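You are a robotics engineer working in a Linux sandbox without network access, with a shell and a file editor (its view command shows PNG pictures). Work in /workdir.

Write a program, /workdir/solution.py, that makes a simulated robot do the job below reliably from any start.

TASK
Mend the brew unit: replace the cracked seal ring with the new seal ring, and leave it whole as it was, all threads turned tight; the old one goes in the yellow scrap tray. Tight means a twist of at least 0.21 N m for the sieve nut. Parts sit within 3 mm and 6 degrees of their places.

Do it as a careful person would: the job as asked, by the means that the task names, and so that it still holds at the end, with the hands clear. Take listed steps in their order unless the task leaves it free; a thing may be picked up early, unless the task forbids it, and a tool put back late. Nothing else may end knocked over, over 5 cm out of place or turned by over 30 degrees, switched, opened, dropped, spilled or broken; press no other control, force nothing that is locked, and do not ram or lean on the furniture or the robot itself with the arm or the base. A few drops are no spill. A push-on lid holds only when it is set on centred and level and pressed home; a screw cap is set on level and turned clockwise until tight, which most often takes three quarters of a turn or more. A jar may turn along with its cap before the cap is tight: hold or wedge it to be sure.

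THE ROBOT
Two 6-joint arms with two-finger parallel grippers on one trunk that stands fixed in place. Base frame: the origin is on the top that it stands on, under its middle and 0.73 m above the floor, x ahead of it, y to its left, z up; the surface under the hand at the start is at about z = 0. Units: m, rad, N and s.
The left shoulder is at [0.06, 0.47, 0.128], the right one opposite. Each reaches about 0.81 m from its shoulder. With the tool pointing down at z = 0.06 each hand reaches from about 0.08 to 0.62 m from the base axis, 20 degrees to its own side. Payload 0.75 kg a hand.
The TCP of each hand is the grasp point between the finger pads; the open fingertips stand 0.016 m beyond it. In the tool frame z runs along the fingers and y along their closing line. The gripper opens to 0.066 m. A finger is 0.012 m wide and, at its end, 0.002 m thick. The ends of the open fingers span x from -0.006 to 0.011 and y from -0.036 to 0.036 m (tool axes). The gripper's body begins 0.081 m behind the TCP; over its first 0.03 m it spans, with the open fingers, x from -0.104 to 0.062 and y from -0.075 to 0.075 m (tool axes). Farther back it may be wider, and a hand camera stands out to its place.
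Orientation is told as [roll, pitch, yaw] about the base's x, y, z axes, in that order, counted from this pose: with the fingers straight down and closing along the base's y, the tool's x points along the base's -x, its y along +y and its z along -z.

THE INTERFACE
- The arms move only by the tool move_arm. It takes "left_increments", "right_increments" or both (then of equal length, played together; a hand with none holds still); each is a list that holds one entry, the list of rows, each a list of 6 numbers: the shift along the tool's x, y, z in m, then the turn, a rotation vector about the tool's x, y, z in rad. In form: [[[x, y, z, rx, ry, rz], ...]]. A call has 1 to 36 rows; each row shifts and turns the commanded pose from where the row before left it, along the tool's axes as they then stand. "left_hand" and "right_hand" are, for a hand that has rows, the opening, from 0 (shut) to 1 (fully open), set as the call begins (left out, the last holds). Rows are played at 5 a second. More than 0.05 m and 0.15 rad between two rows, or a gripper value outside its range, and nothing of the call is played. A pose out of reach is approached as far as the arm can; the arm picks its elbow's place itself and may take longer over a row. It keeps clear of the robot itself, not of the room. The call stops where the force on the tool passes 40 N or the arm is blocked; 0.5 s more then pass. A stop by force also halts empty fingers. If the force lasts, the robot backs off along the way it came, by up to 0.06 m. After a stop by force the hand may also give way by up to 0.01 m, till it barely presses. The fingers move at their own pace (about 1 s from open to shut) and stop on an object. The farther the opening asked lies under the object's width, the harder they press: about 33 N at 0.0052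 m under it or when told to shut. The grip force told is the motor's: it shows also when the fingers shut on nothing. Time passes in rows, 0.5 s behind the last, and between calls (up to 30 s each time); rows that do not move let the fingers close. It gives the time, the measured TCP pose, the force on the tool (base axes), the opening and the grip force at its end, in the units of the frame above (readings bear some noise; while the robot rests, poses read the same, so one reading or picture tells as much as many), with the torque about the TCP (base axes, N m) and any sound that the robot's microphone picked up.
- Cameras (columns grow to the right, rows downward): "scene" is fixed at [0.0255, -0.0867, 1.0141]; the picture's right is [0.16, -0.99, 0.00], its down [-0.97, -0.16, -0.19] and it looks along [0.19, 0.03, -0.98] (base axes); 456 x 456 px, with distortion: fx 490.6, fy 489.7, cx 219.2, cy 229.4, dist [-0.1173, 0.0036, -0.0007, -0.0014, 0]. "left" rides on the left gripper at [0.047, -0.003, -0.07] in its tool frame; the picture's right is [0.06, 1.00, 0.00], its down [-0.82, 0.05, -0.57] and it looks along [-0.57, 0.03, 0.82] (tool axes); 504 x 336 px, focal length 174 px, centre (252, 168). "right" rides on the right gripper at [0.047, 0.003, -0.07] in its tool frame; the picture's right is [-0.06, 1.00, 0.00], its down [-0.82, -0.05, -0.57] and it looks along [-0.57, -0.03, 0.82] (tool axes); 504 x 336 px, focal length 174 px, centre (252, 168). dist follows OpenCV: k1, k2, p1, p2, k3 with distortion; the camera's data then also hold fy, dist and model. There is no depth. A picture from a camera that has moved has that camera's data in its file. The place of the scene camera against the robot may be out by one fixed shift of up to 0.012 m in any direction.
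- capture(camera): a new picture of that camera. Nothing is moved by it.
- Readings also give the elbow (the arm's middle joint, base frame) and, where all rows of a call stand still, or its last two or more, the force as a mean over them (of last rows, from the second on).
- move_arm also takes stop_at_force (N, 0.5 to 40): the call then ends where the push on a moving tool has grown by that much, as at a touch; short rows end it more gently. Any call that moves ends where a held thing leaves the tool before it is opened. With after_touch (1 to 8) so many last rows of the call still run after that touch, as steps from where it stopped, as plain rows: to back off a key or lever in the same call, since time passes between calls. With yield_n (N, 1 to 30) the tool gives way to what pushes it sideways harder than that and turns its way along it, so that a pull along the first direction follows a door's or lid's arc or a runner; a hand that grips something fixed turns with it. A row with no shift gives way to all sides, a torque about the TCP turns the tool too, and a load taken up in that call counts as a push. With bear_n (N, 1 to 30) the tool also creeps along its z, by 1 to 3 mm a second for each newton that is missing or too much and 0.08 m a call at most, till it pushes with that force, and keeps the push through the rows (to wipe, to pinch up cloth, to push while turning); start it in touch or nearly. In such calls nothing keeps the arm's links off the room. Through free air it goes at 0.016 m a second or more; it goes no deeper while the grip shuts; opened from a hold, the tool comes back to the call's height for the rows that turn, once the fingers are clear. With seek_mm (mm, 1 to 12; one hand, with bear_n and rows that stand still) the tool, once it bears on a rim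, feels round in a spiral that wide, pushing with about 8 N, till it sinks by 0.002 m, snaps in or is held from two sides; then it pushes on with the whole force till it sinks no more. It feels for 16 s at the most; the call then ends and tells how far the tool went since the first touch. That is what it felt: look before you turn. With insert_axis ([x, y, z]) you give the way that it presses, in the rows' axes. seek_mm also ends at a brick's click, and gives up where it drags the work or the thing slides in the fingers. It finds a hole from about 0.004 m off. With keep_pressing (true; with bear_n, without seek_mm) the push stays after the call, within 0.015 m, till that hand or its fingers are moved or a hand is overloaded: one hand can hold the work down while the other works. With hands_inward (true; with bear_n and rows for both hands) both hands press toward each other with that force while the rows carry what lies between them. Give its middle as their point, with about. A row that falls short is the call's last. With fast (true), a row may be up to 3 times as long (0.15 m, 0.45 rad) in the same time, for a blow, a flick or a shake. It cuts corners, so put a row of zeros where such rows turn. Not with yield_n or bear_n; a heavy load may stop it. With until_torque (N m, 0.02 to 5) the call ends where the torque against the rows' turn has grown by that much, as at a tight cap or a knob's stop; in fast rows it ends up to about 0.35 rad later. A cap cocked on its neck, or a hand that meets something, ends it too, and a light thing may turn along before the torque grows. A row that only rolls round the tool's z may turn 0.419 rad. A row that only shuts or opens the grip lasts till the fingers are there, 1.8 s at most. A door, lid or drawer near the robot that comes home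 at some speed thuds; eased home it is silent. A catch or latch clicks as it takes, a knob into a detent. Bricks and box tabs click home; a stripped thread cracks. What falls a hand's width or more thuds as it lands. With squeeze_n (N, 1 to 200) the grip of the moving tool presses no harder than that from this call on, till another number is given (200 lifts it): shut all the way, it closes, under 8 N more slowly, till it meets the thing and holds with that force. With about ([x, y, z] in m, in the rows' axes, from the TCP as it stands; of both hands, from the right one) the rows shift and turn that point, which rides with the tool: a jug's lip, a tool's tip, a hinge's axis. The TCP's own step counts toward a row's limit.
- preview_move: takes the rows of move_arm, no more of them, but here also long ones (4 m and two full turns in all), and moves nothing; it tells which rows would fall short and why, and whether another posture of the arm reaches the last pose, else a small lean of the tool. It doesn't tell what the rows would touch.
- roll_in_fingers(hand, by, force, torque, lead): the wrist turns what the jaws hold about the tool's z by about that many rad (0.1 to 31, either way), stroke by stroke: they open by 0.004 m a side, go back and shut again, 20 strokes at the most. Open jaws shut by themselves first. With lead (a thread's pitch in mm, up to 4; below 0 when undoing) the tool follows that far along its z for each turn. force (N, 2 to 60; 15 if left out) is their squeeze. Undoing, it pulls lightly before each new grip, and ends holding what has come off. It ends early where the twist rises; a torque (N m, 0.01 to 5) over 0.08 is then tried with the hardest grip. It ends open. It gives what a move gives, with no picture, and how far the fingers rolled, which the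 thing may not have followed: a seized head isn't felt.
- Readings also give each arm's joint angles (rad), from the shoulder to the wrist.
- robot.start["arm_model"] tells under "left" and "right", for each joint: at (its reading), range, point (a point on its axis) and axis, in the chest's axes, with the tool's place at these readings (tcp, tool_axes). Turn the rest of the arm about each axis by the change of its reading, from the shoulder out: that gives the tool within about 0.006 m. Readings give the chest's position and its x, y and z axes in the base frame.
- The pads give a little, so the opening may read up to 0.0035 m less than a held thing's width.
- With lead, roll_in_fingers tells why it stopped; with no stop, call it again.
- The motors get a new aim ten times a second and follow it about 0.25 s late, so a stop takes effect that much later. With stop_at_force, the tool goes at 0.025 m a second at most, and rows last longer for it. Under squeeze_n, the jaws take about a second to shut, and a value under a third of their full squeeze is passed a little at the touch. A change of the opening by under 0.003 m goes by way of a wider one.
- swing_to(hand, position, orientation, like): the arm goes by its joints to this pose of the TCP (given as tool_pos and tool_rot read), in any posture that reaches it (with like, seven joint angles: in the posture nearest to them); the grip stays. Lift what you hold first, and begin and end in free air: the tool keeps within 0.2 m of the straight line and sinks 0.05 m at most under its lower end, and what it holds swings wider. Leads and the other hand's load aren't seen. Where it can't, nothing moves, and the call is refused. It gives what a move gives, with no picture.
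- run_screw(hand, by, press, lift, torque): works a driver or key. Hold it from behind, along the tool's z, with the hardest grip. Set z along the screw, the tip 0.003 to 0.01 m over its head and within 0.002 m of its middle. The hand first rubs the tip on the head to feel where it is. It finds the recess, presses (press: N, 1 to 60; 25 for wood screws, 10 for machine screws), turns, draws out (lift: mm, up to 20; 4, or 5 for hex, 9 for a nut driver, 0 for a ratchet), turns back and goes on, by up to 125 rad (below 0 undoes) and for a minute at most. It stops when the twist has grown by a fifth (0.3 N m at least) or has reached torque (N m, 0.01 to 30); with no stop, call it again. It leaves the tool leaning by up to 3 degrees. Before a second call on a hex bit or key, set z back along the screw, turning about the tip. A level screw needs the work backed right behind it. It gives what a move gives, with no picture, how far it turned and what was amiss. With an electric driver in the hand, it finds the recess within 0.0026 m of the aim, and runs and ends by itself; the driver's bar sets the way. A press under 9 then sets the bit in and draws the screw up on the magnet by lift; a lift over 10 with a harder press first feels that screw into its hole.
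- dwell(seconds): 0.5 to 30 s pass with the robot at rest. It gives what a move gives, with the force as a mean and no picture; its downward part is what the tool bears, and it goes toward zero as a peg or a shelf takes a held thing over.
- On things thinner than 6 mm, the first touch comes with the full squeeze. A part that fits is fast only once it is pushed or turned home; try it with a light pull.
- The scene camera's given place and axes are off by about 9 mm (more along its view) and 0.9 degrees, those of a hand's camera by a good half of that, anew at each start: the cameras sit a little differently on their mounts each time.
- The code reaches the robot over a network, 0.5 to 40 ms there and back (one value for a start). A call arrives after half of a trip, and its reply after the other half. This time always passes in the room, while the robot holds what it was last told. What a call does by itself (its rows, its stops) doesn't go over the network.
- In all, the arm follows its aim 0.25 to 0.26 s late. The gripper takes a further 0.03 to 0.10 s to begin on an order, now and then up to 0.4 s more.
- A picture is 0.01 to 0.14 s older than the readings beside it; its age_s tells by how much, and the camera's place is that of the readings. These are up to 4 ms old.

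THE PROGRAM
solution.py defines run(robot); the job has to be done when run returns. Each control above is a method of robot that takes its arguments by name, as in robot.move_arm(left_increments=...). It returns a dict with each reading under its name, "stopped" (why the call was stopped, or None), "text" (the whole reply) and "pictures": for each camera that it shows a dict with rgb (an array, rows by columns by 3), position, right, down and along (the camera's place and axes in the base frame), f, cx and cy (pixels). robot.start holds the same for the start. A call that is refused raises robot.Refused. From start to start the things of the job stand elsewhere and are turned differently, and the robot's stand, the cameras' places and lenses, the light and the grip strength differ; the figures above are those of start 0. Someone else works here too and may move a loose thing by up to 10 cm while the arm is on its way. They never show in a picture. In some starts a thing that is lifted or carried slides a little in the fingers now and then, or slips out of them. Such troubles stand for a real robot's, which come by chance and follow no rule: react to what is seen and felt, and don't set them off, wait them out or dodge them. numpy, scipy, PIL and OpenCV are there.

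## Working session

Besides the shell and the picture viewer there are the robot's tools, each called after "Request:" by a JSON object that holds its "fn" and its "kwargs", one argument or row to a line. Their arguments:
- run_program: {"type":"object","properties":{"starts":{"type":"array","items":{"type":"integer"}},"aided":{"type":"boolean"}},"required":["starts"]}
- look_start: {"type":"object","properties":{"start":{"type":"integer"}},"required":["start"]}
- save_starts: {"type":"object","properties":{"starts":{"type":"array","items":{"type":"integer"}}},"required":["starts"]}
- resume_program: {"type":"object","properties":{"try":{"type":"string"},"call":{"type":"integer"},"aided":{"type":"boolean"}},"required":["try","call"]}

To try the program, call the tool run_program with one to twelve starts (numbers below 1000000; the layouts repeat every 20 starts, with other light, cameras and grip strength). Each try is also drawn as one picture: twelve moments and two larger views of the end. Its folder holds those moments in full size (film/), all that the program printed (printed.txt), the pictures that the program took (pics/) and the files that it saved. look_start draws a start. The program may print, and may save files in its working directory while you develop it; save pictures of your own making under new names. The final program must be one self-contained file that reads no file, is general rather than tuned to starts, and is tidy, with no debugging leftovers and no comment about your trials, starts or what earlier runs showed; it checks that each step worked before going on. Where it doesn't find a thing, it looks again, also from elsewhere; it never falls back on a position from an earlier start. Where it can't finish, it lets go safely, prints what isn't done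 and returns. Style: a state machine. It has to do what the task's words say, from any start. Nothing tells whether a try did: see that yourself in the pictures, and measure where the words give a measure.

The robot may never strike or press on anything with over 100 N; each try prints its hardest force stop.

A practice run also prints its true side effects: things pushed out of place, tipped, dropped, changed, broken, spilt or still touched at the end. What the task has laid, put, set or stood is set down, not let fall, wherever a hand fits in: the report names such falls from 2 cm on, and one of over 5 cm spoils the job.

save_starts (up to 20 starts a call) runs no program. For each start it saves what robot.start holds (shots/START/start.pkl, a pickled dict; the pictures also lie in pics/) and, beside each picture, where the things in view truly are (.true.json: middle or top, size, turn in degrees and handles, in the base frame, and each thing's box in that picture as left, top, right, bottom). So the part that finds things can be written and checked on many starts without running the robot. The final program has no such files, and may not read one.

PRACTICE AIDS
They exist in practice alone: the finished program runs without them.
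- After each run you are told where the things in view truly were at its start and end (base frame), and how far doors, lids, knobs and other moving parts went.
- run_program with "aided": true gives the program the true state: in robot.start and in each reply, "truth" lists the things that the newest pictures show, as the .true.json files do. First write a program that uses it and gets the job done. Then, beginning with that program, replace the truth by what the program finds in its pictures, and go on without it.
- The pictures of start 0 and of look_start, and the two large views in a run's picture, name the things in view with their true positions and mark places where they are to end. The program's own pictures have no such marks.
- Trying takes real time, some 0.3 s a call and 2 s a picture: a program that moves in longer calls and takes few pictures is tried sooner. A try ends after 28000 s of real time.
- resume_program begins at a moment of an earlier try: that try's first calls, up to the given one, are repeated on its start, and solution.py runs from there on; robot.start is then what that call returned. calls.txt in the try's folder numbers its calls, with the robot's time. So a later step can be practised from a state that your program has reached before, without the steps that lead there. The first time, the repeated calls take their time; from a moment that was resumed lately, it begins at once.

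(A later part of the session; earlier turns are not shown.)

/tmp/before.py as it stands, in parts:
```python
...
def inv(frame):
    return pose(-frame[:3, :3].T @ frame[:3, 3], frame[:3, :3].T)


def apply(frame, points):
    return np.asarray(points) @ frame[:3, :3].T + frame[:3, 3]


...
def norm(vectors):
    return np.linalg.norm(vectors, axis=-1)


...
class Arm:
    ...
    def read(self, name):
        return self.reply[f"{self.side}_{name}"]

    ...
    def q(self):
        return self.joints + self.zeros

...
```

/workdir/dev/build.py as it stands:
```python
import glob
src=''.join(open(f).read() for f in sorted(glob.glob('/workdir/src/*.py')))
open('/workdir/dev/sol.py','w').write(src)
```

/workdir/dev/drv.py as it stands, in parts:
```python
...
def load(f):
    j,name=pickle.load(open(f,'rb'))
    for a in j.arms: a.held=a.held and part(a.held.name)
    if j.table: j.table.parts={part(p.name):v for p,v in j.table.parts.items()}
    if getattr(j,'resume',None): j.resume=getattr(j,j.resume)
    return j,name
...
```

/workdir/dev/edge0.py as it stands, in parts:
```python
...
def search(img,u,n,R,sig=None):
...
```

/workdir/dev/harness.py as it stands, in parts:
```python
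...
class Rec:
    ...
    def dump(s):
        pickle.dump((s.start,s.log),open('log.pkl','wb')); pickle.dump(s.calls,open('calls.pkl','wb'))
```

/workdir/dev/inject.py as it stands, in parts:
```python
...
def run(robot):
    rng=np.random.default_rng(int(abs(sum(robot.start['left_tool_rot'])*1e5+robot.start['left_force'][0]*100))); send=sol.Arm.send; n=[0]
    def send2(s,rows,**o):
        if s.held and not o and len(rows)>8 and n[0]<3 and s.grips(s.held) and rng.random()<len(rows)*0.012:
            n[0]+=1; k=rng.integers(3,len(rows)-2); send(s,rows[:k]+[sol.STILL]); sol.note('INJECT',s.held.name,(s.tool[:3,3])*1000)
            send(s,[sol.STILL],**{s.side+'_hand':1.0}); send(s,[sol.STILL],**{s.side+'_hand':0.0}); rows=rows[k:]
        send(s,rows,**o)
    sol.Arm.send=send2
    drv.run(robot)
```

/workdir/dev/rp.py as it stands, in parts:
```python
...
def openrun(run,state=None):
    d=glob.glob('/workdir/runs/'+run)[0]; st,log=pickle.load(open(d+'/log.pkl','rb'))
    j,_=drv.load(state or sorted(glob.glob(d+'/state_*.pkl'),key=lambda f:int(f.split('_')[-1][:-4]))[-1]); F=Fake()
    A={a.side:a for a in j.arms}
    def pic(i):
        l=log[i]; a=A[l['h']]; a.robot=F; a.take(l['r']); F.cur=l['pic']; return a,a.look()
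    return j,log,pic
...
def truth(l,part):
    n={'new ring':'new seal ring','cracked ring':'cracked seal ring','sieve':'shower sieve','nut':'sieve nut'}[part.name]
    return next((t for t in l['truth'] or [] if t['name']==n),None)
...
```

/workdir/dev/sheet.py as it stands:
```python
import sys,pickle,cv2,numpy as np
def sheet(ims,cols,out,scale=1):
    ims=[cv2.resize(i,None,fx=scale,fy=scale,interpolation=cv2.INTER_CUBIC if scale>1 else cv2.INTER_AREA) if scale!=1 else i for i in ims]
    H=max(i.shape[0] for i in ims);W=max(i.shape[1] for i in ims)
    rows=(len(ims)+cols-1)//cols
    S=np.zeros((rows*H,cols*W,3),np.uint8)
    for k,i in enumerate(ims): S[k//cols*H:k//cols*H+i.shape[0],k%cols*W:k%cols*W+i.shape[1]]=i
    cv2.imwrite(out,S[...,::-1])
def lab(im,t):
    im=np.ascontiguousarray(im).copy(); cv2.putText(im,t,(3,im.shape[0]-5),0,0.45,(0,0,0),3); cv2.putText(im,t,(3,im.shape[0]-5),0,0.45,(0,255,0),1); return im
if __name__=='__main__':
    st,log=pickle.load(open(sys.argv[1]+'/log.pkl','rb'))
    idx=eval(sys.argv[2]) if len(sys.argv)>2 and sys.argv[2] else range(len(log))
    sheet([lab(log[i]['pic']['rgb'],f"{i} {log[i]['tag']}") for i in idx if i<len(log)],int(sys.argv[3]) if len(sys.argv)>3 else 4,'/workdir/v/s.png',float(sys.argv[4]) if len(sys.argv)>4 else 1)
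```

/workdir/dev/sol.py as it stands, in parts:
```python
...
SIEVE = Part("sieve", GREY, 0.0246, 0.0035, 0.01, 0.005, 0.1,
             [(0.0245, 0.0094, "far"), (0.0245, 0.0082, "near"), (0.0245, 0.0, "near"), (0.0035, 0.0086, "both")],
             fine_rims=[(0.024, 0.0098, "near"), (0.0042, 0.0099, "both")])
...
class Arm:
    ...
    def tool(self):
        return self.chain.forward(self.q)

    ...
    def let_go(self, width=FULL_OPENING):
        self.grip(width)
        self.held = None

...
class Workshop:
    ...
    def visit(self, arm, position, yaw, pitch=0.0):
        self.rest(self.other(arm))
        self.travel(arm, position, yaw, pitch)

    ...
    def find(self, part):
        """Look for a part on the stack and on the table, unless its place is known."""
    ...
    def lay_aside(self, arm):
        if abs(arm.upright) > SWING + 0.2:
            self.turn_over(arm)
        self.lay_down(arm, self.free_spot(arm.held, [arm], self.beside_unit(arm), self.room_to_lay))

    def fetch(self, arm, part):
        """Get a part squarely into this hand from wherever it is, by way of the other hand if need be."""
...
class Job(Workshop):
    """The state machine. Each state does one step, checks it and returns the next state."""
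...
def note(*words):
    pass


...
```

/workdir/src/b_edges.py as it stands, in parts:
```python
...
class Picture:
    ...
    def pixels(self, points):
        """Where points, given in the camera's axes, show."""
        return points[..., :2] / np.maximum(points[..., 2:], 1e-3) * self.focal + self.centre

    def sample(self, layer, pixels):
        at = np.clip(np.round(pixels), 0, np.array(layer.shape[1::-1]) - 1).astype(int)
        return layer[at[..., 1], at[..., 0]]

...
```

```bash
cd /workdir; python3 - <<'EOF'
import glob,re
seen=set()
for f in sorted(glob.glob('runs/*/notes.txt')):
    T=open(f).read(); L=T.split('\n'); inj='INJECT' in T
    m=re.search(r'nut\((-?\d+), (-?\d+), 118',T)
    if not m: continue
    sx,sy=int(m[1]),int(m[2])
    for k,l in enumerate(L):
        m=re.search(r'TROUBLE.*the (.*) is not in the hand',l)
        if m:
            n={'new ring':'new','cracked ring':'old'}.get(m[1],m[1])
            for l2 in L[k+1:k+12]:
                p=re.search(n+r'\((-?\d+), (-?\d+), (-?\d+), ([\d.]+)',l2)
                if p:
                    print(f.split('/')[1],'inj' if inj else 'REAL',n,int(p[1])-sx,int(p[2])-sy,p[3],p[4],end=' | '); break
print()
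EOF
cat dev/harness.py; cat dev/rp.py; cat dev/off.py
```

```text
031_start2 REAL nut -102 162 8 180 | 031_start5 REAL nut -59 217 8 0 | 031_start5 REAL sieve -39 140 5 0 | 031_start6 REAL new -88 66 4 0 | 031_start8 REAL sieve -85 1 5 0 | 034_start7 REAL nut 94 210 8 0 | 034_start7 REAL new -62 96 12 171 | 034_start8 REAL old 89 -218 8 0 | 034_start9 REAL sieve -8 72 10 11 | 035_start10 REAL nut -19 6 124 90 | 035_start13 REAL sieve -69 123 14 22 | 035_start13 REAL sieve -69 125 14 22 | 035_start17 REAL nut -77 215 8 0 | 035_start19 REAL sieve -25 185 5 0 | 035_start9 REAL sieve 21 119 5 0 | 039_start20 inj sieve 0 -1 105 0 | 039_start20 inj old -70 -71 8 8 | 039_start21 inj nut 0 175 13 90 | 039_start21 inj sieve -42 228 5 0 | 039_start21 inj old 79 -270 8 0 | 039_start21 inj new -132 -271 4 0 | 039_start21 inj nut 62 241 8 180 | 039_start22 inj nut -65 100 8 0 | 039_start22 inj old 118 -242 8 180 | 039_start22 inj nut -172 270 8 180 | 039_start23 inj sieve -139 36 5 0 | 039_start23 inj sieve -81 22 23 90 | 039_start25 inj old -6 -234 4 0 | 039_start25 inj new -14 -158 8 9 | 039_start25 inj sieve -1 0 105 0 | 039_start26 inj sieve -155 271 5 180 | 039_start26 inj old 105 -101 4 0 | 039_start26 inj old 97 -186 4 180 | 039_start27 inj sieve -42 165 5 0 | 039_start27 inj old 88 -303 8 0 | 039_start27 inj new -106 13 4 0 | 039_start27 inj new -74 8 7 173 | 039_start28 inj new 9 7 97 37 | 041_start21 inj sieve -5 96 5 180 | 041_start21 inj old 79 -270 8 0 | 041_start21 inj sieve -36 137 14 24 | 041_start25 inj old -2 -234 4 0 | 041_start25 inj new 48 -221 4 0 | 041_start25 inj sieve 0 0 105 0 | 041_start28 inj new -13 4 98 32 | 041_start28 inj new -50 129 4 0 | 041_start28 inj nut -114 112 13 90 | 041_start29 inj sieve -31 169 5 180 | 041_start29 inj sieve -75 148 14 156 |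 041_start30 inj old -14 -246 4 0 | 041_start30 inj sieve -68 112 14 26 | 041_start30 inj sieve -24 146 14 25 | 041_start31 inj sieve -104 61 5 0 | 041_start31 inj old 107 -306 8 0 | 041_start31 inj sieve -187 217 5 0 | 042_start31 inj old 107 -302 8 0 | 042_start31 inj old 106 -299 8 0 | 042_start32 inj sieve -33 129 5 180 | 042_start32 inj nut -15 148 8 0 | 042_start33 inj old -104 -85 4 180 | 042_start33 inj nut -98 163 8 0 | 042_start34 inj nut -4 84 8 0 | 042_start34 inj nut -5 111 8 0 | 042_start34 inj nut -8 526 13 90 | 042_start35 inj sieve 49 168 5 0 | 042_start35 inj new 0 0 96 0 | 042_start36 inj old -75 -110 7 173 | 042_start37 inj old -90 -123 4 0 | 042_start38 inj sieve -11 127 14 154 | 042_start38 inj old 67 -325 8 0 | 042_start38 inj old 68 -325 8 0 | 043_start34 inj nut -120 155 13 90 | 043_start34 inj nut -66 188 8 180 | 043_start34 inj nut -62 128 13 90 | 043_start38 inj sieve 5 111 15 27 | 043_start38 inj old 73 -328 8 0 | 043_start38 inj old 74 -328 8 0 | 043_start40 inj sieve 0 0 105 0 | 043_start41 inj nut -5 148 8 0 | 043_start41 inj sieve 29 126 5 0 | 043_start43 inj sieve 23 91 8 7 | 043_start43 inj old 21 -389 8 0 | 043_start43 inj sieve 20 163 5 180 | 043_start44 inj old 7 -255 21 44 | 043_start44 inj old 64 -296 8 0 | 043_start44 inj old 67 -295 8 0 | 043_start44 inj new 0 0 96 0 | 044_start52 REAL sieve -34 108 5 0 | 044_start57 REAL sieve -26 97 5 0 | 
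import pickle, numpy as np
np.set_printoptions(precision=2,suppress=True,linewidth=200)
class Rec:
    """wraps robot, records all calls"""
    def __init__(s,robot): s.r=robot; s.start=robot.start; s.Refused=robot.Refused; s.log=[]; s.calls=[]; s.last=robot.start; s.tag=''
    def __getattr__(s,n):
        f=getattr(s.r,n)
        def g(**k):
            r=f(**k); s.calls.append((n,k,{a:b for a,b in r.items() if a!='pictures'}))
            if n=='capture': s.log.append(dict(tag=s.tag,h=k['camera'],r=s.last,pic=r['pictures'][k['camera']],truth=r.get('truth'),call=len(s.calls)))
            elif 't' in r: s.last=r
            return r
        return g
    def truth(s,name):
        for t in s.log[-1]['truth'] or []:
            if t['name']==name: return t
    def dump(s):
        pickle.dump((s.start,s.log),open('log.pkl','wb')); pickle.dump(s.calls,open('calls.pkl','wb'))
from sol import *
import pickle,glob,drv
from edge0 import draw
from sheet import sheet,lab
np.set_printoptions(precision=1,suppress=True,linewidth=200)
class Fake:
    def capture(s,camera): return {'pictures':{camera:s.cur}}
def openrun(run,state=None):
    d=glob.glob('/workdir/runs/'+run)[0]; st,log=pickle.load(open(d+'/log.pkl','rb'))
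    j,_=drv.load(state or sorted(glob.glob(d+'/state_*.pkl'),key=lambda f:int(f.split('_')[-1][:-4]))[-1]); F=Fake()
    A={a.side:a for a in j.arms}
    def pic(i):
        l=log[i]; a=A[l['h']]; a.robot=F; a.take(l['r']); F.cur=l['pic']; return a,a.look()
    return j,log,pic
def show(p,items,box=(175,335,50,220),sc=4,text=''):
    us=np.vstack([p.pixels(apply(fr,e[:,:3])) for fr,e in items]); us=us[p.sample(p.free,us)>0]; x0,x1,y0,y1=box
    return lab(draw(p.rgb,us,sc)[y0*sc:y1*sc,x0*sc:x1*sc],text)
def truth(l,part):
    n={'new ring':'new seal ring','cracked ring':'cracked seal ring','sieve':'shower sieve','nut':'sieve nut'}[part.name]
    return next((t for t in l['truth'] or [] if t['name']==n),None)
import re
def noted(run,pat):
    d=glob.glob('/workdir/runs/'+run)[0]
    return [int(l.split()[1][1:]) for l in open(d+'/notes.txt') if re.search(pat,l)]
from sol import *
import pickle
from edge0 import draw,sheet,lab
np.set_printoptions(precision=2,suppress=True,linewidth=200)
class Fake:
    def __init__(s,start): s.start=start
    def capture(s,camera): return {'pictures':{camera:s.cur}}
def replay(run,start,arms=None):
    st,log=pickle.load(open(f'/workdir/runs/{run}/log.pkl','rb'))
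    if len(st.get('pictures',()))<3: st=pickle.load(open(f'/workdir/shots/{start}/start.pkl','rb'))
    F=Fake(st); A={h:Arm(F,h) for h in ('left','right')}
    for h in A: F.cur=st['pictures'][h]; A[h].look()
    def pic(i):
        l=log[i]; a=A[l['h']]; a.take(l['r']); F.cur=l['pic']; return a,a.look()
    return A,log,pic
def masked(p): return (p.rgb*np.where(p.free[...,None]>0,1,[1,.5,.5])+np.where(p.free[...,None]>0,0,[30,0,0])).clip(0,255).astype(np.uint8)
def bundle(views,g0,fixed,its=10):
    names=list(g0); g=np.array([g0[n] for n in names])/1000; gi=g.copy()
    for it in range(its):
        D=dict(zip(names,g)); pw=np.array([1e14 if n in fixed else 1e6 for n in names]); H=np.diag(pw); bb=pw*(gi-g); keep=[]; allr=[]
        for V in views:
            p=V['p'];T=V['T'];eye=inv(T)[:3,3]; E,vis=V['m'](D,eye); u,nn=p.trace(T,E); r,ok=p.nearest_edges(u,nn,3 if it<3 else 2); ok&=vis&(p.sample(p.free,u)>0)
            w=ok/(1+(r/(1.5 if it<3 else .6))**2)**2*4; allr+=list(r[ok]); V['u']=u[vis]
            A=np.array([((p.pixels(apply(T@twist(1e-5*e),E[:,:3]))-u)*nn).sum(1)/1e-5 for e in np.eye(6)]).T
            B=np.array([((p.pixels(apply(T,V['m'](dict(zip(names,g+1e-5*e)),eye)[0][:,:3]))-u)*nn).sum(1)/1e-5 for e in np.eye(len(g))]).T
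            P=np.diag(1/np.square(V['sig'])); x=untwist(inv(V['T0'])@T)
            Ai=np.linalg.inv(A.T@(A*w[:,None])+P); AB=A.T@(B*w[:,None]); ar=A.T@(w*r)-P@x
            H+=B.T@(B*w[:,None])-AB.T@Ai@AB; bb+=B.T@(w*r)-AB.T@Ai@ar; keep.append((Ai,AB,ar))
        dg=np.linalg.solve(H,bb); g+=dg
        for V,(Ai,AB,ar) in zip(views,keep): V['T']=V['T']@twist(Ai@(ar-AB@dg))
    print(dict(zip(names,(g*1000).round(2).tolist())),np.median(np.abs(allr))); print(np.sqrt(np.diag(np.linalg.inv(H)))*1000)
    return dict(zip(names,g))
def rims(rs,eye):
    E=[];V=[]
    for r,z,half in rs:
        rim=circle(r,z,48 if r>.008 else 16); f=(rim[:,:2]@eye[:2]/r-r)/norm(eye-UP*z); E.append(rim); V.append({'near':f>.03,'far':f<0,'both':f<9}[half])
    return np.vstack(E),np.hstack(V)
```

```bash
cd /workdir/dev; python3 build.py; cat > droptest.py <<'EOF'
import sys; sys.path.insert(0,'/workdir/dev')
import drv,sol,numpy as np
from sol import *
def run(robot):
    rng=np.random.default_rng(int(abs(sum(robot.start['left_tool_rot'])*1e5+robot.start['left_force'][0]*100))); n=[0]
    sol.PATIENCE=6
    def scrap_old_ring(s):
        a=s.worker
        while n[0]<7:
            s.fetch(a,SIEVE); n[0]+=1
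            t=np.pi/2+rng.uniform(-0.5,1.1); d=rng.uniform(0.025,0.075)
            s.visit(a,s.stud+[d*np.cos(t),d*np.sin(t),0.152],s.stack_yaw+rng.uniform(-.4,.4))
            sol.note('INJECT',n[0],(a.tool[:3,3]-s.stud)*1000)
            a.let_go(); s.visit(a,s.stud+[0,0,.155],s.stack_yaw); s.lost_at=a.tool[:3,3]
            s.find(SIEVE); sol.note('FOUND',n[0],SIEVE in s.stack)
        s.fetch(a,SIEVE); s.lay_aside(a); sol.note('ALLDONE')
    sol.Job.scrap_old_ring=scrap_old_ring
    drv.run(robot)
EOF
cp droptest.py ../solution.py; grep -n "note(" ../src/*.py | cut -c1-170
```

```text
../src/c_things.py:155:    note("patch", narrow * 1000, long * 1000)
../src/c_things.py:185:    note("lying", part.name, place[:2] * 1000, best, frame[:3, 2] * 100)
../src/c_things.py:208:        note("fits", yaw, fit.x[:5] * 1000, fit.hits, fit.share, tinted(picture, part, fit.frame, part.height))
../src/e_job.py:200:        note("unit", fit.x[:3] * 1000, fit.share)
../src/e_job.py:216:            note("stack", part.name, frame if frame is None else untwist(frame)[:5] * 1000)
../src/e_job.py:231:        note("held", part.name, fit.x[:3] * 1000, fit.hits, fit.share, slid.x[:5] * 1000, slid.hits)
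../src/e_job.py:271:        note("grasp", part.name, (arm.position - position) * 1000)
../src/e_job.py:299:        note("pick", part.name, arm.side, place * 1000, before[:3, 2], yaw, pitch, room)
../src/e_job.py:328:        note("set", gap(goal, arm.tool) * 1000, arm.read("force"))
../src/e_job.py:342:        note("lay", part.name, place * 1000, yaw, pitch, room)
../src/e_job.py:349:            note("ground", np.bincount(shown))
../src/e_job.py:366:            note("turn", part.name, spot * 1000, yaw, arm.upright, standing)
../src/e_job.py:416:        note("align", arm.held.name, gap(arm.tool @ arm.hold, wanted)[:5] * 1000)
../src/e_job.py:485:            note("STATE", state.__name__)
../src/e_job.py:490:                note("TROUBLE", mishap)
../src/e_job.py:534:            note("sight", arm.side, fit.share, fit.hits)
../src/e_job.py:548:            note("measure", fit.share, fit.x * 1000)
../src/e_job.py:604:            note("undo", (arm.tool[:3, 3] - place) * 1000, arm.read("force"), arm.read("wrist_torque"), arm.reply["stopped"])
../src/e_job.py:609:                note("pull", (arm.tool[2, 3] - before) * 1000, arm.read("force"))
../src/e_job.py:667:            note("start", arm.tool[:3, 3] * 1000, arm.read("force"), arm.read("wrist_torque"), arm.reply["stopped"])
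../src/e_job.py:681:            note("down", (arm.tool[:3, 3] - place) * 1000, arm.read("force"), arm.read("wrist_torque"), arm.reply["stopped"])
../src/e_job.py:703:        note("tight", friction, np.array(torques) * 100)
../src/e_job.py:752:def note(*words):
```

Request:
{"fn": "run_program", "kwargs": {
  "starts": [60,61,62,63,64,65,66,67,68,69],
  "aided": true
}}

```text
start 60: the program ran to its end; ended at 562 s after 274 calls; force stops 0; side effects: brew sieve on the floor; picture: runs/047_start60/film.png
truly, at the start (base frame, m): new seal ring middle [0.178, -0.146, 0.004], turned 31.0 degrees; shower sieve middle [0.26, 0.09, 0.105], turned -90.0 degrees; sieve nut middle [0.26, 0.09, 0.118], turned -90.0 degrees; cracked seal ring middle [0.26, 0.09, 0.096], turned -90.0 degrees; yellow scrap tray top [0.299, -0.226, 0.004], turned -71.0 degrees; scrap tray middle [0.299, -0.226, 0.013], turned -71.0 degrees; leaflet middle [0.547, 0.077, 0.133], turned -86.0 degrees
truly, at the end (base frame, m): new seal ring middle [0.178, -0.146, 0.004], turned 31.0 degrees; shower sieve middle [-0.224, 0.038, -0.707], turned 12.0 degrees; sieve nut middle [0.279, 0.25, 0.008], turned 70.0 degrees; cracked seal ring middle [0.26, 0.09, 0.096], turned -90.0 degrees; yellow scrap tray top [0.299, -0.226, 0.004], turned -71.0 degrees; scrap tray middle [0.299, -0.226, 0.013], turned -71.0 degrees; leaflet middle [0.547, 0.077, 0.133], turned -86.0 degrees
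scrap_old_ring: the sieve is nowhere to be seen
scrap_old_ring: the sieve is nowhere to be seen
Not done: the cracked ring is not in the tray; the new ring is not fitted; the sieve is not in the unit; the nut is not tightened

start 61: the program ran to its end; ended at 632 s after 289 calls; force stops 0; side effects: brew sieve on the floor; picture: runs/047_start61/film.png
truly, at the start (base frame, m): new seal ring middle [0.056, -0.171, 0.004], turned -69.0 degrees; shower sieve middle [0.21, 0.14, 0.105], turned -90.0 degrees; sieve nut middle [0.21, 0.14, 0.118], turned -90.0 degrees; cracked seal ring middle [0.21, 0.14, 0.096], turned -90.0 degrees; yellow scrap tray top [0.288, -0.131, 0.004], turned -83.0 degrees; scrap tray middle [0.288, -0.131, 0.013], turned -83.0 degrees; leaflet middle [0.503, 0.07, 0.133], turned -96.0 degrees
truly, at the end (base frame, m): new seal ring middle [0.056, -0.171, 0.004], turned -69.0 degrees; sieve nut middle [0.205, 0.275, 0.008], turned 134.0 degrees; cracked seal ring middle [0.21, 0.14, 0.096], turned -90.0 degrees; yellow scrap tray top [0.288, -0.131, 0.004], turned -83.0 degrees; scrap tray middle [0.288, -0.131, 0.013], turned -83.0 degrees; leaflet middle [0.503, 0.07, 0.133], turned -96.0 degrees
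scrap_old_ring: the sieve is nowhere to be seen
scrap_old_ring: there is no room for the fingers at the sieve
scrap_old_ring: the sieve is nowhere to be seen
Not done: the cracked ring is not in the tray; the new ring is not fitted; the sieve is not in the unit; the nut is not tightened

start 62: the program ran to its end; ended at 647 s after 353 calls; force stops 0; side effects: none; picture: runs/047_start62/film.png
truly, at the start (base frame, m): new seal ring middle [0.211, -0.063, 0.004], turned -75.0 degrees; shower sieve middle [0.31, 0.14, 0.105], turned -90.0 degrees; sieve nut middle [0.31, 0.14, 0.118], turned -90.0 degrees; cracked seal ring middle [0.31, 0.14, 0.096], turned -90.0 degrees; yellow scrap tray top [0.406, -0.112, 0.004], turned -101.0 degrees; scrap tray middle [0.406, -0.112, 0.013], turned -101.0 degrees; leaflet middle [0.614, 0.04, 0.133], turned -82.0 degrees
truly, at the end (base frame, m): new seal ring middle [0.211, -0.063, 0.004], turned -75.0 degrees; shower sieve middle [0.271, 0.307, 0.005], turned 77.0 degrees; sieve nut middle [0.371, 0.243, 0.008], turned 119.0 degrees; cracked seal ring middle [0.31, 0.14, 0.096], turned -90.0 degrees; yellow scrap tray top [0.406, -0.112, 0.004], turned -101.0 degrees; scrap tray middle [0.406, -0.112, 0.013], turned -101.0 degrees; notepad middle [0.57, 0.57, 0.004], turned -83.0 degrees; leaflet middle [0.614, 0.04, 0.133], turned -82.0 degrees

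start 63: the program ran to its end; ended at 638 s after 353 calls; force stops 0; side effects: none; picture: runs/047_start63/film.png
truly, at the start (base frame, m): new seal ring middle [0.16, -0.044, 0.004], turned 22.0 degrees; shower sieve middle [0.31, 0.09, 0.105], turned -90.0 degrees; sieve nut middle [0.31, 0.09, 0.118], turned -90.0 degrees; cracked seal ring middle [0.31, 0.09, 0.096], turned -90.0 degrees; yellow scrap tray top [0.323, -0.271, 0.004], turned -78.0 degrees; scrap tray middle [0.323, -0.271, 0.013], turned -78.0 degrees; leaflet middle [0.611, 0.132, 0.133], turned -96.0 degrees
truly, at the end (base frame, m): new seal ring middle [0.16, -0.044, 0.004], turned 22.0 degrees; shower sieve middle [0.337, 0.271, 0.005], turned -154.0 degrees; sieve nut middle [0.304, 0.241, 0.008], turned 85.0 degrees; cracked seal ring middle [0.31, 0.09, 0.096], turned -90.0 degrees; yellow scrap tray top [0.323, -0.271, 0.004], turned -78.0 degrees; leaflet middle [0.611, 0.132, 0.133], turned -96.0 degrees; scrap tray middle [0.323, -0.271, 0.013], turned -78.0 degrees; notepad middle [0.57, 0.52, 0.004], turned -83.0 degrees

start 64: the program ran to its end; ended at 458 s after 220 calls; force stops 0; side effects: none; picture: runs/047_start64/film.png
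truly, at the start (base frame, m): new seal ring middle [0.158, -0.167, 0.004], turned 19.0 degrees; shower sieve middle [0.31, 0.14, 0.105], turned -90.0 degrees; sieve nut middle [0.31, 0.14, 0.118], turned -90.0 degrees; cracked seal ring middle [0.31, 0.14, 0.096], turned -90.0 degrees; yellow scrap tray top [0.379, -0.155, 0.004], turned -69.0 degrees; scrap tray middle [0.379, -0.155, 0.013], turned -69.0 degrees; leaflet middle [0.574, 0.194, 0.133], turned -105.0 degrees
truly, at the end (base frame, m): new seal ring middle [0.158, -0.167, 0.004], turned 19.0 degrees; shower sieve middle [0.335, 0.272, 0.023], turned 107.0 degrees; sieve nut middle [0.323, 0.34, 0.008], turned -177.0 degrees; cracked seal ring middle [0.31, 0.14, 0.096], turned -90.0 degrees; yellow scrap tray top [0.379, -0.155, 0.004], turned -69.0 degrees; scrap tray middle [0.379, -0.155, 0.013], turned -69.0 degrees; leaflet middle [0.574, 0.194, 0.133], turned -105.0 degrees
scrap_old_ring: the sieve is nowhere to be seen
scrap_old_ring: the sieve is nowhere to be seen
Not done: the cracked ring is not in the tray; the new ring is not fitted; the sieve is not in the unit; the nut is not tightened

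start 65: the program ran to its end; ended at 506 s after 248 calls; force stops 1, the hardest at 45 N; side effects: none; picture: runs/047_start65/film.png
truly, at the start (base frame, m): new seal ring middle [0.026, -0.26, 0.004], turned -112.0 degrees; shower sieve middle [0.16, 0.09, 0.105], turned -90.0 degrees; sieve nut middle [0.16, 0.09, 0.118], turned -90.0 degrees; cracked seal ring middle [0.16, 0.09, 0.096], turned -90.0 degrees; yellow scrap tray top [0.211, -0.247, 0.004], turned -87.0 degrees; notepad middle [0.42, 0.52, 0.004], turned -83.0 degrees; scrap tray middle [0.211, -0.247, 0.013], turned -87.0 degrees; leaflet middle [0.35, 0.158, 0.133], turned -86.0 degrees
truly, at the end (base frame, m): new seal ring middle [0.026, -0.26, 0.004], turned -112.0 degrees; shower sieve middle [0.097, 0.248, 0.023], turned 78.0 degrees; sieve nut middle [0.151, 0.225, 0.008], turned 121.0 degrees; cracked seal ring middle [0.16, 0.09, 0.096], turned -90.0 degrees; yellow scrap tray top [0.211, -0.247, 0.004], turned -87.0 degrees; leaflet middle [0.35, 0.158, 0.133], turned -86.0 degrees; scrap tray middle [0.211, -0.247, 0.013], turned -87.0 degrees; notepad middle [0.42, 0.52, 0.004], turned -83.0 degrees
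scrap_old_ring: the fingers do not get down beside the sieve
scrap_old_ring: the sieve is not in the hand
scrap_old_ring: there is no room for the fingers at the sieve
scrap_old_ring: there is no room for the fingers at the sieve
scrap_old_ring: there is no room for the fingers at the sieve
scrap_old_ring: there is no room for the fingers at the sieve
Not done: the cracked ring is not in the tray; the new ring is not fitted; the sieve is not in the unit; the nut is not tightened

start 66: the program ran to its end; ended at 574 s after 273 calls; force stops 0; side effects: none; picture: runs/047_start66/film.png
truly, at the start (base frame, m): new seal ring middle [0.118, 0.15, 0.004], turned -132.0 degrees; shower sieve middle [0.21, 0.09, 0.105], turned -90.0 degrees; sieve nut middle [0.21, 0.09, 0.118], turned -90.0 degrees; cracked seal ring middle [0.21, 0.09, 0.096], turned -90.0 degrees; yellow scrap tray top [0.097, -0.171, 0.004], turned -53.0 degrees; leaflet middle [0.447, 0.122, 0.133], turned -74.0 degrees; scrap tray middle [0.097, -0.171, 0.013], turned -53.0 degrees
truly, at the end (base frame, m): new seal ring middle [0.118, 0.15, 0.004], turned -132.0 degrees; shower sieve middle [0.206, 0.517, 0.023], turned 95.0 degrees; sieve nut middle [0.197, 0.223, 0.008], turned 128.0 degrees; cracked seal ring middle [0.21, 0.09, 0.096], turned -90.0 degrees; yellow scrap tray top [0.097, -0.171, 0.004], turned -53.0 degrees; scrap tray middle [0.097, -0.171, 0.013], turned -53.0 degrees; leaflet middle [0.447, 0.122, 0.133], turned -74.0 degrees; notepad middle [0.47, 0.52, 0.004], turned -83.0 degrees
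scrap_old_ring: the sieve is nowhere to be seen
scrap_old_ring: the sieve is nowhere to be seen
Not done: the cracked ring is not in the tray; the new ring is not fitted; the sieve is not in the unit; the nut is not tightened

start 67: the program ran to its end; ended at 462 s after 224 calls; force stops 0; side effects: none; picture: runs/047_start67/film.png
truly, at the start (base frame, m): new seal ring middle [0.138, 0.153, 0.004], turned 7.0 degrees; shower sieve middle [0.26, 0.14, 0.105], turned -90.0 degrees; sieve nut middle [0.26, 0.14, 0.118], turned -90.0 degrees; cracked seal ring middle [0.26, 0.14, 0.096], turned -90.0 degrees; yellow scrap tray top [0.367, -0.182, 0.004], turned -62.0 degrees; leaflet middle [0.46, 0.184, 0.133], turned -96.0 degrees; scrap tray middle [0.367, -0.182, 0.013], turned -62.0 degrees
truly, at the end (base frame, m): new seal ring middle [0.138, 0.153, 0.004], turned 7.0 degrees; shower sieve middle [0.363, 0.486, 0.024], turned -169.0 degrees; sieve nut middle [0.268, 0.284, 0.008], turned 121.0 degrees; cracked seal ring middle [0.26, 0.14, 0.096], turned -90.0 degrees; yellow scrap tray top [0.367, -0.182, 0.004], turned -62.0 degrees; leaflet middle [0.46, 0.184, 0.133], turned -96.0 degrees; scrap tray middle [0.367, -0.182, 0.013], turned -62.0 degrees
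scrap_old_ring: the sieve is nowhere to be seen
scrap_old_ring: the sieve is nowhere to be seen
Not done: the cracked ring is not in the tray; the new ring is not fitted; the sieve is not in the unit; the nut is not tightened

start 68: the program ran to its end; ended at 455 s after 219 calls; force stops 0; side effects: brew sieve on the floor; picture: runs/047_start68/film.png
truly, at the start (base frame, m): new seal ring middle [0.16, -0.091, 0.004], turned -34.0 degrees; shower sieve middle [0.31, 0.14, 0.105], turned -90.0 degrees; sieve nut middle [0.31, 0.14, 0.118], turned -90.0 degrees; cracked seal ring middle [0.31, 0.14, 0.096], turned -90.0 degrees; yellow scrap tray top [0.398, -0.08, 0.004], turned -89.0 degrees; scrap tray middle [0.398, -0.08, 0.013], turned -89.0 degrees; leaflet middle [0.641, 0.208, 0.133], turned -87.0 degrees
truly, at the end (base frame, m): new seal ring middle [0.16, -0.091, 0.004], turned -34.0 degrees; sieve nut middle [0.312, 0.276, 0.008], turned 105.0 degrees; cracked seal ring middle [0.31, 0.14, 0.096], turned -90.0 degrees; yellow scrap tray top [0.398, -0.08, 0.004], turned -89.0 degrees; scrap tray middle [0.398, -0.08, 0.013], turned -89.0 degrees
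scrap_old_ring: the sieve is nowhere to be seen
scrap_old_ring: the sieve is nowhere to be seen
Not done: the cracked ring is not in the tray; the new ring is not fitted; the sieve is not in the unit; the nut is not tightened

start 69: the program ran to its end; ended at 1148 s after 561 calls; force stops 0; side effects: none; picture: runs/047_start69/film.png
truly, at the start (base frame, m): new seal ring middle [0.123, -0.057, 0.004], turned 64.0 degrees; shower sieve middle [0.21, 0.14, 0.105], turned -90.0 degrees; sieve nut middle [0.21, 0.14, 0.118], turned -90.0 degrees; cracked seal ring middle [0.21, 0.14, 0.096], turned -90.0 degrees; yellow scrap tray top [0.324, -0.118, 0.004], turned -5.0 degrees; leaflet middle [0.447, 0.175, 0.133], turned -90.0 degrees; scrap tray middle [0.324, -0.118, 0.013], turned -5.0 degrees
truly, at the end (base frame, m): new seal ring middle [0.123, -0.057, 0.004], turned 64.0 degrees; shower sieve middle [0.125, 0.263, 0.023], turned -65.0 degrees; sieve nut middle [0.218, 0.275, 0.008], turned 120.0 degrees; cracked seal ring middle [0.21, 0.139, 0.096], turned -90.0 degrees; yellow scrap tray top [0.324, -0.118, 0.004], turned -5.0 degrees; leaflet middle [0.447, 0.175, 0.133], turned -90.0 degrees; scrap tray middle [0.324, -0.118, 0.013], turned -5.0 degrees
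scrap_old_ring: the fingers do not get down beside the sieve
scrap_old_ring: the sieve is not in the hand
scrap_old_ring: the sieve is not in the hand
scrap_old_ring: the sieve is not in the hand
scrap_old_ring: the sieve is not in the hand
scrap_old_ring: the sieve is not in the hand
Not done: the cracked ring is not in the tray; the new ring is not fitted; the sieve is not in the unit; the nut is not tightened
```

```bash
cd /workdir; cp dev/keep/solution_045.py solution.py; cat > dev/drops.py <<'EOF'
import glob,re,sys
for f in sorted(glob.glob(f'/workdir/runs/{sys.argv[1]}*/notes.txt')):
    T=open(f).read(); L=T.split('\n')
    m=re.search(r'nut\((-?\d+), (-?\d+), 118',T); sx,sy=int(m[1]),int(m[2]); print(f.split('/')[-2],'DONE' if 'ALLDONE' in T else 'FAIL',end=': ')
    I=[k for k,l in enumerate(L) if 'INJECT' in l]+[len(L)]
    for k,e in zip(I,I[1:]):
        v=[round(float(x)) for x in re.search(r'\[(.*?)\]',L[k])[1].split()]
        p=next((p for l in L[k+1:e] if (p:=re.search(r'sieve\((-?\d+), (-?\d+), (-?\d+), ([\d.]+)',l))),None)
        print(v[:2],'->',p and (int(p[1])-sx,int(p[2])-sy,int(p[3]),p[4]),'T%d'%sum('TROUBLE' in l for l in L[k:e]),end=' | ')
    print()
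EOF
python3 dev/drops.py 047; python3 - <<'EOF'
import glob,re,pickle,numpy as np
# real slips: call in which the part left the hand, time since the grip
for f in sorted(glob.glob('/workdir/runs/0[34]*/notes.txt')):
    T=open(f).read()
    if 'INJECT' in T or 'not in the hand' not in T: continue
    C=pickle.load(open(f.replace('notes.txt','calls.pkl'),'rb')); w={'left':.066,'right':.066}; tg={}; tp=0; pp={}
    for n,k,r in C:
        if n!='move_arm': continue
        s='left' if 'left_increments' in k else 'right'
        if k.get(s+'_hand')==0: tg[s]=r['t']
        if w[s]>.02 and r[s+'_width']<w[s]-.008 and s+'_hand' not in k: print(f.split('/')[-2],s,'w %.3f'%w[s],'call %.1f..%.1f s after grip'%(tp-tg[s],r['t']-tg[s]),np.round(pp[s],2),np.round(r[s+'_tool_pos'],2),r['stopped'])
        w[s]=r[s+'_width']; tp=r['t']; pp[s]=r[s+'_tool_pos']
EOF
```

```text
047_start60 FAIL: [-2, 48] -> (-58, 191, 5, '180') T0 | [-44, 39] -> (-484, -52, -707, '90') T2 | 
047_start61 FAIL: [-10, 37] -> (128, 159, 5, '0') T0 | [-6, 43] -> (-171, 677, -725, '180') T3 | 
047_start62 DONE: [-28, 48] -> (-46, 218, 5, '0') T0 | [-24, 51] -> (-36, 252, 5, '0') T0 | [-6, 69] -> (-11, 97, 5, '180') T0 | [-14, 53] -> (77, 153, 5, '0') T0 | [10, 41] -> (-145, 253, 5, '180') T0 | [-20, 20] -> (-73, 135, 5, '180') T0 | [5, 34] -> (0, 64, 13, '158') T0 | 
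047_start63 DONE: [19, 46] -> (8, 344, 5, '0') T0 | [-6, 74] -> (-20, 113, 14, '156') T0 | [15, 54] -> (-59, 115, 5, '0') T0 | [-27, 49] -> (-26, 154, 15, '25') T0 | [23, 60] -> (-140, 313, 5, '180') T0 | [4, 54] -> (-18, 100, 5, '0') T0 | [-53, 39] -> (-140, -57, 5, '0') T0 | 
047_start64 FAIL: [0, 47] -> (25, 132, 23, '90') T2 | 
047_start65 FAIL: [10, 39] -> (-14, 265, 5, '180') T5 | 
047_start66 FAIL: [16, 55] -> (-74, 254, 5, '180') T0 | [-9, 52] -> (-4, 427, 23, '90') T2 | 
047_start67 FAIL: [-21, 62] -> (103, 346, 24, '90') T2 | 
047_start68 FAIL: [-34, 31] -> (-449, 176, -725, '180') T2 | 
047_start69 FAIL: [23, 54] -> (30, 169, 5, '180') T1 | [-44, 37] -> (-203, -53, 5, '180') T0 | [-2, 49] -> (3, 206, 5, '180') T4 | [0, 25] -> (-46, 77, 9, '170') T0 | [19, 56] -> (-146, 138, 5, '0') T0 | [-24, 17] -> (-117, 95, 5, '180') T0 | [-27, 50] -> (-27, 168, 5, '180') T1 | 
030_start2 left w 0.026 call 0.0..2.3 s after grip [0.22 0.28 0.02] [0.22 0.28 0.05] stopped in row 8 (left hand): the held thing left the tool; the commanded pose is now the measured one
030_start6 left w 0.026 call 6.5..9.9 s after grip [0.22 0.1  0.15] [0.17 0.24 0.06] None
031_start2 left w 0.027 call 2.2..4.1 s after grip [0.22 0.26 0.05] [0.22 0.25 0.15] stopped in row 7 (left hand): the held thing left the tool; the commanded pose is now the measured one
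031_start5 left w 0.027 call 1.5..3.8 s after grip [0.16 0.09 0.16] [0.13 0.23 0.12] stopped in row 9 (left hand): the held thing left the tool; the commanded pose is now the measured one
031_start5 left w 0.048 call 0.0..2.0 s after grip [0.13 0.24 0.02] [0.13 0.24 0.05] stopped in row 8 (left hand): the held thing left the tool; the commanded pose is now the measured one
031_start6 left w 0.049 call 2.1..2.9 s after grip [0.13 0.16 0.05] [0.13 0.16 0.05] stopped in row 1 (left hand): the held thing left the tool; the commanded pose is now the measured one
031_start8 left w 0.048 call 2.2..4.7 s after grip [0.31 0.14 0.15] [0.18 0.22 0.13] stopped in row 10 (left hand): the held thing left the tool; the commanded pose is now the measured one
034_start7 left w 0.026 call 1.5..3.8 s after grip [0.26 0.14 0.16] [0.21 0.24 0.11] stopped in row 9 (left hand): the held thing left the tool; the commanded pose is now the measured one
034_start7 left w 0.052 call 1.9..7.9 s after grip [0.14 0.15 0.05] [0.23 0.14 0.15] stopped in row 27 (left hand): the held thing left the tool; the commanded pose is now the measured one
034_start8 right w 0.052 call 6.0..8.4 s after grip [ 0.4  -0.08  0.15] [ 0.4  -0.08  0.07] stopped in row 7 (right hand): the held thing left the tool; the commanded pose is now the measured one
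034_start9 left w 0.048 call 2.0..4.8 s after grip [0.2  0.3  0.05] [0.21 0.15 0.15] stopped in row 12 (left hand): the held thing left the tool; the commanded pose is now the measured one
035_start10 left w 0.027 call 0.0..1.5 s after grip [0.21 0.08 0.14] [0.21 0.08 0.16] None
035_start13 left w 0.047 call 1.9..4.2 s after grip [0.12 0.19 0.05] [0.18 0.08 0.15] stopped in row 9 (left hand): the held thing left the tool; the commanded pose is now the measured one
035_start13 left w 0.046 call 0.0..2.5 s after grip [0.13 0.15 0.03] [0.13 0.15 0.05] stopped in row 7 (left hand): the held thing left the tool; the commanded pose is now the measured one
035_start17 left w 0.026 call 1.6..4.1 s after grip [0.26 0.14 0.15] [0.18 0.26 0.07] stopped in row 10 (left hand): the held thing left the tool; the commanded pose is now the measured one
035_start19 left w 0.048 call 0.0..2.5 s after grip [0.18 0.22 0.02] [0.18 0.22 0.05] stopped in row 7 (left hand): the held thing left the tool; the commanded pose is now the measured one
035_start9 left w 0.048 call 2.0..4.6 s after grip [0.21 0.14 0.15] [0.21 0.25 0.14] stopped in row 10 (left hand): the held thing left the tool; the commanded pose is now the measured one
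044_start52 left w 0.048 call 1.9..4.1 s after grip [0.27 0.31 0.04] [0.3  0.2  0.15] stopped in row 9 (left hand): the held thing left the tool; the commanded pose is now the measured one
044_start57 left w 0.047 call 2.0..4.5 s after grip [0.22 0.31 0.04] [0.26 0.17 0.15] stopped in row 10 (left hand): the held thing left the tool; the commanded pose is now the measured one
```

```bash
cd /workdir; for s in 65 69; do echo == $s; grep -nE "INJECT|TROUBLE|turn |grasp|set |pick" runs/047_start$s/notes.txt | sed -E 's/ +/ /g' | cut -c1-170 | grep -B7 -A1 TROUBLE | head -60; done
```

```text
== 65
31:c75 p11 t154 set [ 0. -0.1 0.4 2.7 2.1 0.7] [1.2, -3.1, 5.0] 
35:c84 p13 t169 grasp sieve [ 0.6 -0.4 0.2] 
38:c90 p14 t180 set [ 0.2 -0.8 1.1 -3.1 -3. -9. ] [0.2, -3.0, 5.5] 
41:c94 p15 t186 pick sieve left [131.5 254.7 -0. ] [-0. -0. 1.] -1.04 0.0 0.03 
43:c99 p16 t192 grasp sieve [ 0.2 -0.3 7.5] 
44:c99 p16 t192 TROUBLE the fingers do not get down beside the sieve 
47:c104 p16 t197 pick sieve left [131.2 255.3 -0. ] [-0. 0. 1.] -1.14 0.0 0.03 
--
63:c123 p21 t227 grasp sieve [-0.3 0. -0.7] 
64:c125 p21 t231 turn sieve [100. 230. 0.] -3.01 3.14 -0.0 
65:c128 p21 t240 set [ 0.6 -0.8 1.3 -1.7 1.2 1.6] [-1.0, 4.3, 10.7] 
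66:c131 p21 t248 grasp sieve [-0.2 -0.2 0.8] 
67:c133 p21 t252 turn sieve [100. 230. 0.] -3.01 2.36 0.78 
68:c136 p21 t260 set [-0.7 -0.5 0.8 3. 1.7 -4. ] [-0.3, -0.7, 3.1] 
69:c140 p21 t268 grasp sieve [0.1 0.1 0.3] 
70:c142 p21 t272 TROUBLE the sieve is not in the hand 
77:c164 p29 t323 pick sieve left [259. 217.6 0. ] [0. 0. 1.] 0.0 -0.6 0.01 
81:c166 p30 t326 pick sieve left [264.1 141.6 0. ] [0.7 0. 0.7] 0.09 0.0 -0.02 
82:c166 p30 t326 TROUBLE there is no room for the fingers at the sieve 
88:c189 p38 t382 pick sieve left [261.1 151.2 0. ] [0. 0. 1.] 1.7 0.0 -0.02 
89:c189 p38 t382 TROUBLE there is no room for the fingers at the sieve 
100:c217 p48 t445 pick sieve left [126.1 98.9 0. ] [0. 0. 1.] -2.29 0.0 -0.02 
101:c217 p48 t445 TROUBLE there is no room for the fingers at the sieve 
109:c243 p58 t496 pick sieve left [125.7 98. 0. ] [0. 0. 1.] -0.29 0.0 -0.02 
110:c243 p58 t496 TROUBLE there is no room for the fingers at the sieve 
== 69
41:c87 p13 t169 grasp sieve [-0.3 0.2 -0.6] 
44:c93 p14 t182 set [-0.3 -0.5 -0.4 3. 0.6 6.5] [-0.5, 2.0, -0.6] 
47:c97 p15 t186 pick sieve left [249.7 319.3 0. ] [0. 0. 1.] -1.97 0.0 0.03 
49:c103 p16 t194 grasp sieve [ 0.2 1. -1.6] 
50:c106 p16 t202 INJECT 1 [ 23.3 54.3 149.4] 
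61:c114 p19 t212 pick sieve left [247.7 314.1 0. ] [0. 0. 1.] -1.99 0.0 0.03 
63:c121 p20 t226 grasp sieve [ 2.2 1.2 -1.7] 
64:c121 p20 t226 TROUBLE the fingers do not get down beside the sieve 
67:c126 p20 t231 pick sieve left [243.9 310.3 0. ] [-0. -0. -1.] -2.11 0.0 0.02 
--
116:c240 p36 t458 grasp sieve [-0.4 -0.9 0. ] 
117:c243 p36 t466 INJECT 3 [ -1.8 48.9 150.8] 
128:c251 p39 t476 pick sieve left [219.6 351.1 0. ] [0. 0. 1.] -0.93 0.0 0.04 
130:c255 p40 t484 grasp sieve [-0.1 0.7 -0. ] 
131:c257 p40 t487 turn sieve [130. 260. 0.] 0.45 3.14 -0.0 
132:c260 p40 t496 set [ 1.4 -1. -0.7 -2.3 -1.1 0.2] [-1.1, 0.3, 3.1] 
133:c264 p40 t504 grasp sieve [-0.6 0.4 0.4] 
134:c266 p40 t507 TROUBLE the sieve is not in the hand 
138:c272 p41 t518 pick sieve left [133.7 260.5 0. ] [0. 0. 1.] -3.72 0.0 0.03 
140:c279 p42 t533 grasp sieve [-0.2 0.2 -0.5] 
141:c281 p42 t537 turn sieve [130. 260. 0.] 0.45 3.15 0.0 
142:c285 p42 t551 set [-1. -1.6 0.6 -2.1 -1.5 -2.9] [0.9, -2.2, 3.6] 
143:c289 p42 t560 grasp sieve [-0.3 0.7 0.6] 
144:c291 p42 t563 turn sieve [130. 260. 0.] 0.45 2.35 0.78 
145:c292 p42 t565 TROUBLE the sieve is not in the hand 
149:c298 p43 t575 pick sieve left [134.2 245.6 0. ] [0. 0. 1.] -3.84 0.0 0.03 
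151:c306 p44 t592 grasp sieve [-0.7 -0. -0.5] 
152:c308 p44 t595 turn sieve [130. 260. 0.] 0.45 3.14 -0.0 
153:c312 p44 t610 set [ 1. 0.1 0.5 -2.1 -1.4 9.1] [0.7, -1.5, 3.0] 
154:c317 p44 t619 grasp sieve [-0. -0. -0.3] 
155:c319 p44 t623 TROUBLE the sieve is not in the hand 
159:c325 p45 t633 pick sieve left [132.9 263.2 0. ] [0. 0. 1.] -3.72 0.0 0.03 
161:c330 p46 t646 grasp sieve [-0.4 0.1 0.3] 
162:c332 p46 t650 turn sieve [130. 260. 0.] 0.45 3.14 -0.0 
163:c336 p46 t665 set [ 0.4 -1.4 -1. -0.4 -0.6 -1.8] [-0.1, -3.7, 3.9] 
164:c340 p46 t673 grasp sieve [ 0.5 -0.5 -0.6] 
165:c342 p46 t677 TROUBLE the sieve is not in the hand 
169:c348 p47 t687 pick sieve left [133.5 259.6 0. ] [0. 0. 1.] -3.83 0.0 0.04 
--
269:c536 p76 t1092 grasp sieve [-0.5 -0.4 0.2] 
270:c538 p76 t1095 turn sieve [130. 260. 0.] 0.45 3.14 -0.0 
271:c541 p76 t1105 set [ 0.1 -0.3 -0.1 3.7 0.2 -2.8] [-0.4, 1.1, 3.4] 
272:c545 p76 t1112 grasp sieve [ 0.5 0.5 -0.3] 
273:c547 p76 t1116 turn sieve [130. 260. 0.] 0.45 2.36 0.78 
274:c550 p76 t1124 set [ 1.3 -1.1 3.3 -3.4 8.1 16.6] [1.3, 3.1, 15.6] 
275:c554 p76 t1133 grasp sieve [ 0.3 -0.5 -0.1] 
276:c556 p76 t1136 TROUBLE the sieve is not in the hand 
```

```bash
cd /workdir/dev; cat sheet.py; cat > s1.py <<'EOF'
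from rp import *
PAL=np.array([[0,0,0],[255,255,255],[60,90,160],[150,150,150],[220,30,30],[120,70,30],[240,210,0]],np.uint8)
D=[]; ims=[]
for run in ['039_start23','047_start64','047_start65','047_start66','047_start67','047_start69']:
    j,log,pic=openrun(run); n=0; seen=[]
    for i,l in enumerate(log):
        t=truth(l,SIEVE)
        if t and 60<t['tilt']<120 and t['centre'][2]<0.035 and l['r'][l['h']+'_width']>.06:
            a,p=pic(i); c=np.array(t['centre']); q=apply(inv(p.camera),c); u=p.pixels(q)
            if not p.sample(p.free,u) or any(norm(s-q)<.01 for s in seen): continue
            seen.append(q); D.append((run,i,c,t))
            r=int(.05*p.focal/q[2])+4; M=np.array([[75/r,0,75-u[0]*75/r],[0,75/r,75-u[1]*75/r]])
            if n<6: ims.append(lab(np.vstack([cv2.warpAffine(p.rgb,M,(150,150),flags=cv2.INTER_CUBIC),cv2.warpAffine(PAL[p.colours],M,(150,150),flags=0)]),f'{run[-2:]} {i} {norm(q):.2f}'))
            n+=1
    print(run,n)
print(D[0][3]); pickle.dump(D,open('standing.pkl','wb'))
while len(ims)%9: ims.append(ims[0]*0)
cv2.imwrite('/tmp/m.png',np.vstack([np.hstack(ims[k:k+9]) for k in range(0,len(ims),9)])[...,::-1])
EOF
python3 s1.py
```

```text
import sys,pickle,cv2,numpy as np
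def sheet(ims,cols,out,scale=1):
    ims=[cv2.resize(i,None,fx=scale,fy=scale,interpolation=cv2.INTER_CUBIC if scale>1 else cv2.INTER_AREA) if scale!=1 else i for i in ims]
    H=max(i.shape[0] for i in ims);W=max(i.shape[1] for i in ims)
    rows=(len(ims)+cols-1)//cols
    S=np.zeros((rows*H,cols*W,3),np.uint8)
    for k,i in enumerate(ims): S[k//cols*H:k//cols*H+i.shape[0],k%cols*W:k%cols*W+i.shape[1]]=i
    cv2.imwrite(out,S[...,::-1])
def lab(im,t):
    im=np.ascontiguousarray(im).copy(); cv2.putText(im,t,(3,im.shape[0]-5),0,0.45,(0,0,0),3); cv2.putText(im,t,(3,im.shape[0]-5),0,0.45,(0,255,0),1); return im
if __name__=='__main__':
    st,log=pickle.load(open(sys.argv[1]+'/log.pkl','rb'))
    idx=eval(sys.argv[2]) if len(sys.argv)>2 and sys.argv[2] else range(len(log))
    sheet([lab(log[i]['pic']['rgb'],f"{i} {log[i]['tag']}") for i in idx if i<len(log)],int(sys.argv[3]) if len(sys.argv)>3 else 4,'/workdir/v/s.png',float(sys.argv[4]) if len(sys.argv)>4 else 1)
039_start23 21
047_start64 14
047_start65 10
047_start66 4
047_start67 6
047_start69 0
{'name': 'shower sieve', 'centre': [0.229, 0.112, 0.023], 'size': [0.049, 0.047, 0.01], 'yaw': 76.0, 'tilt': 90, 'foot_top_z': [-0.007, 0.054]}
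```

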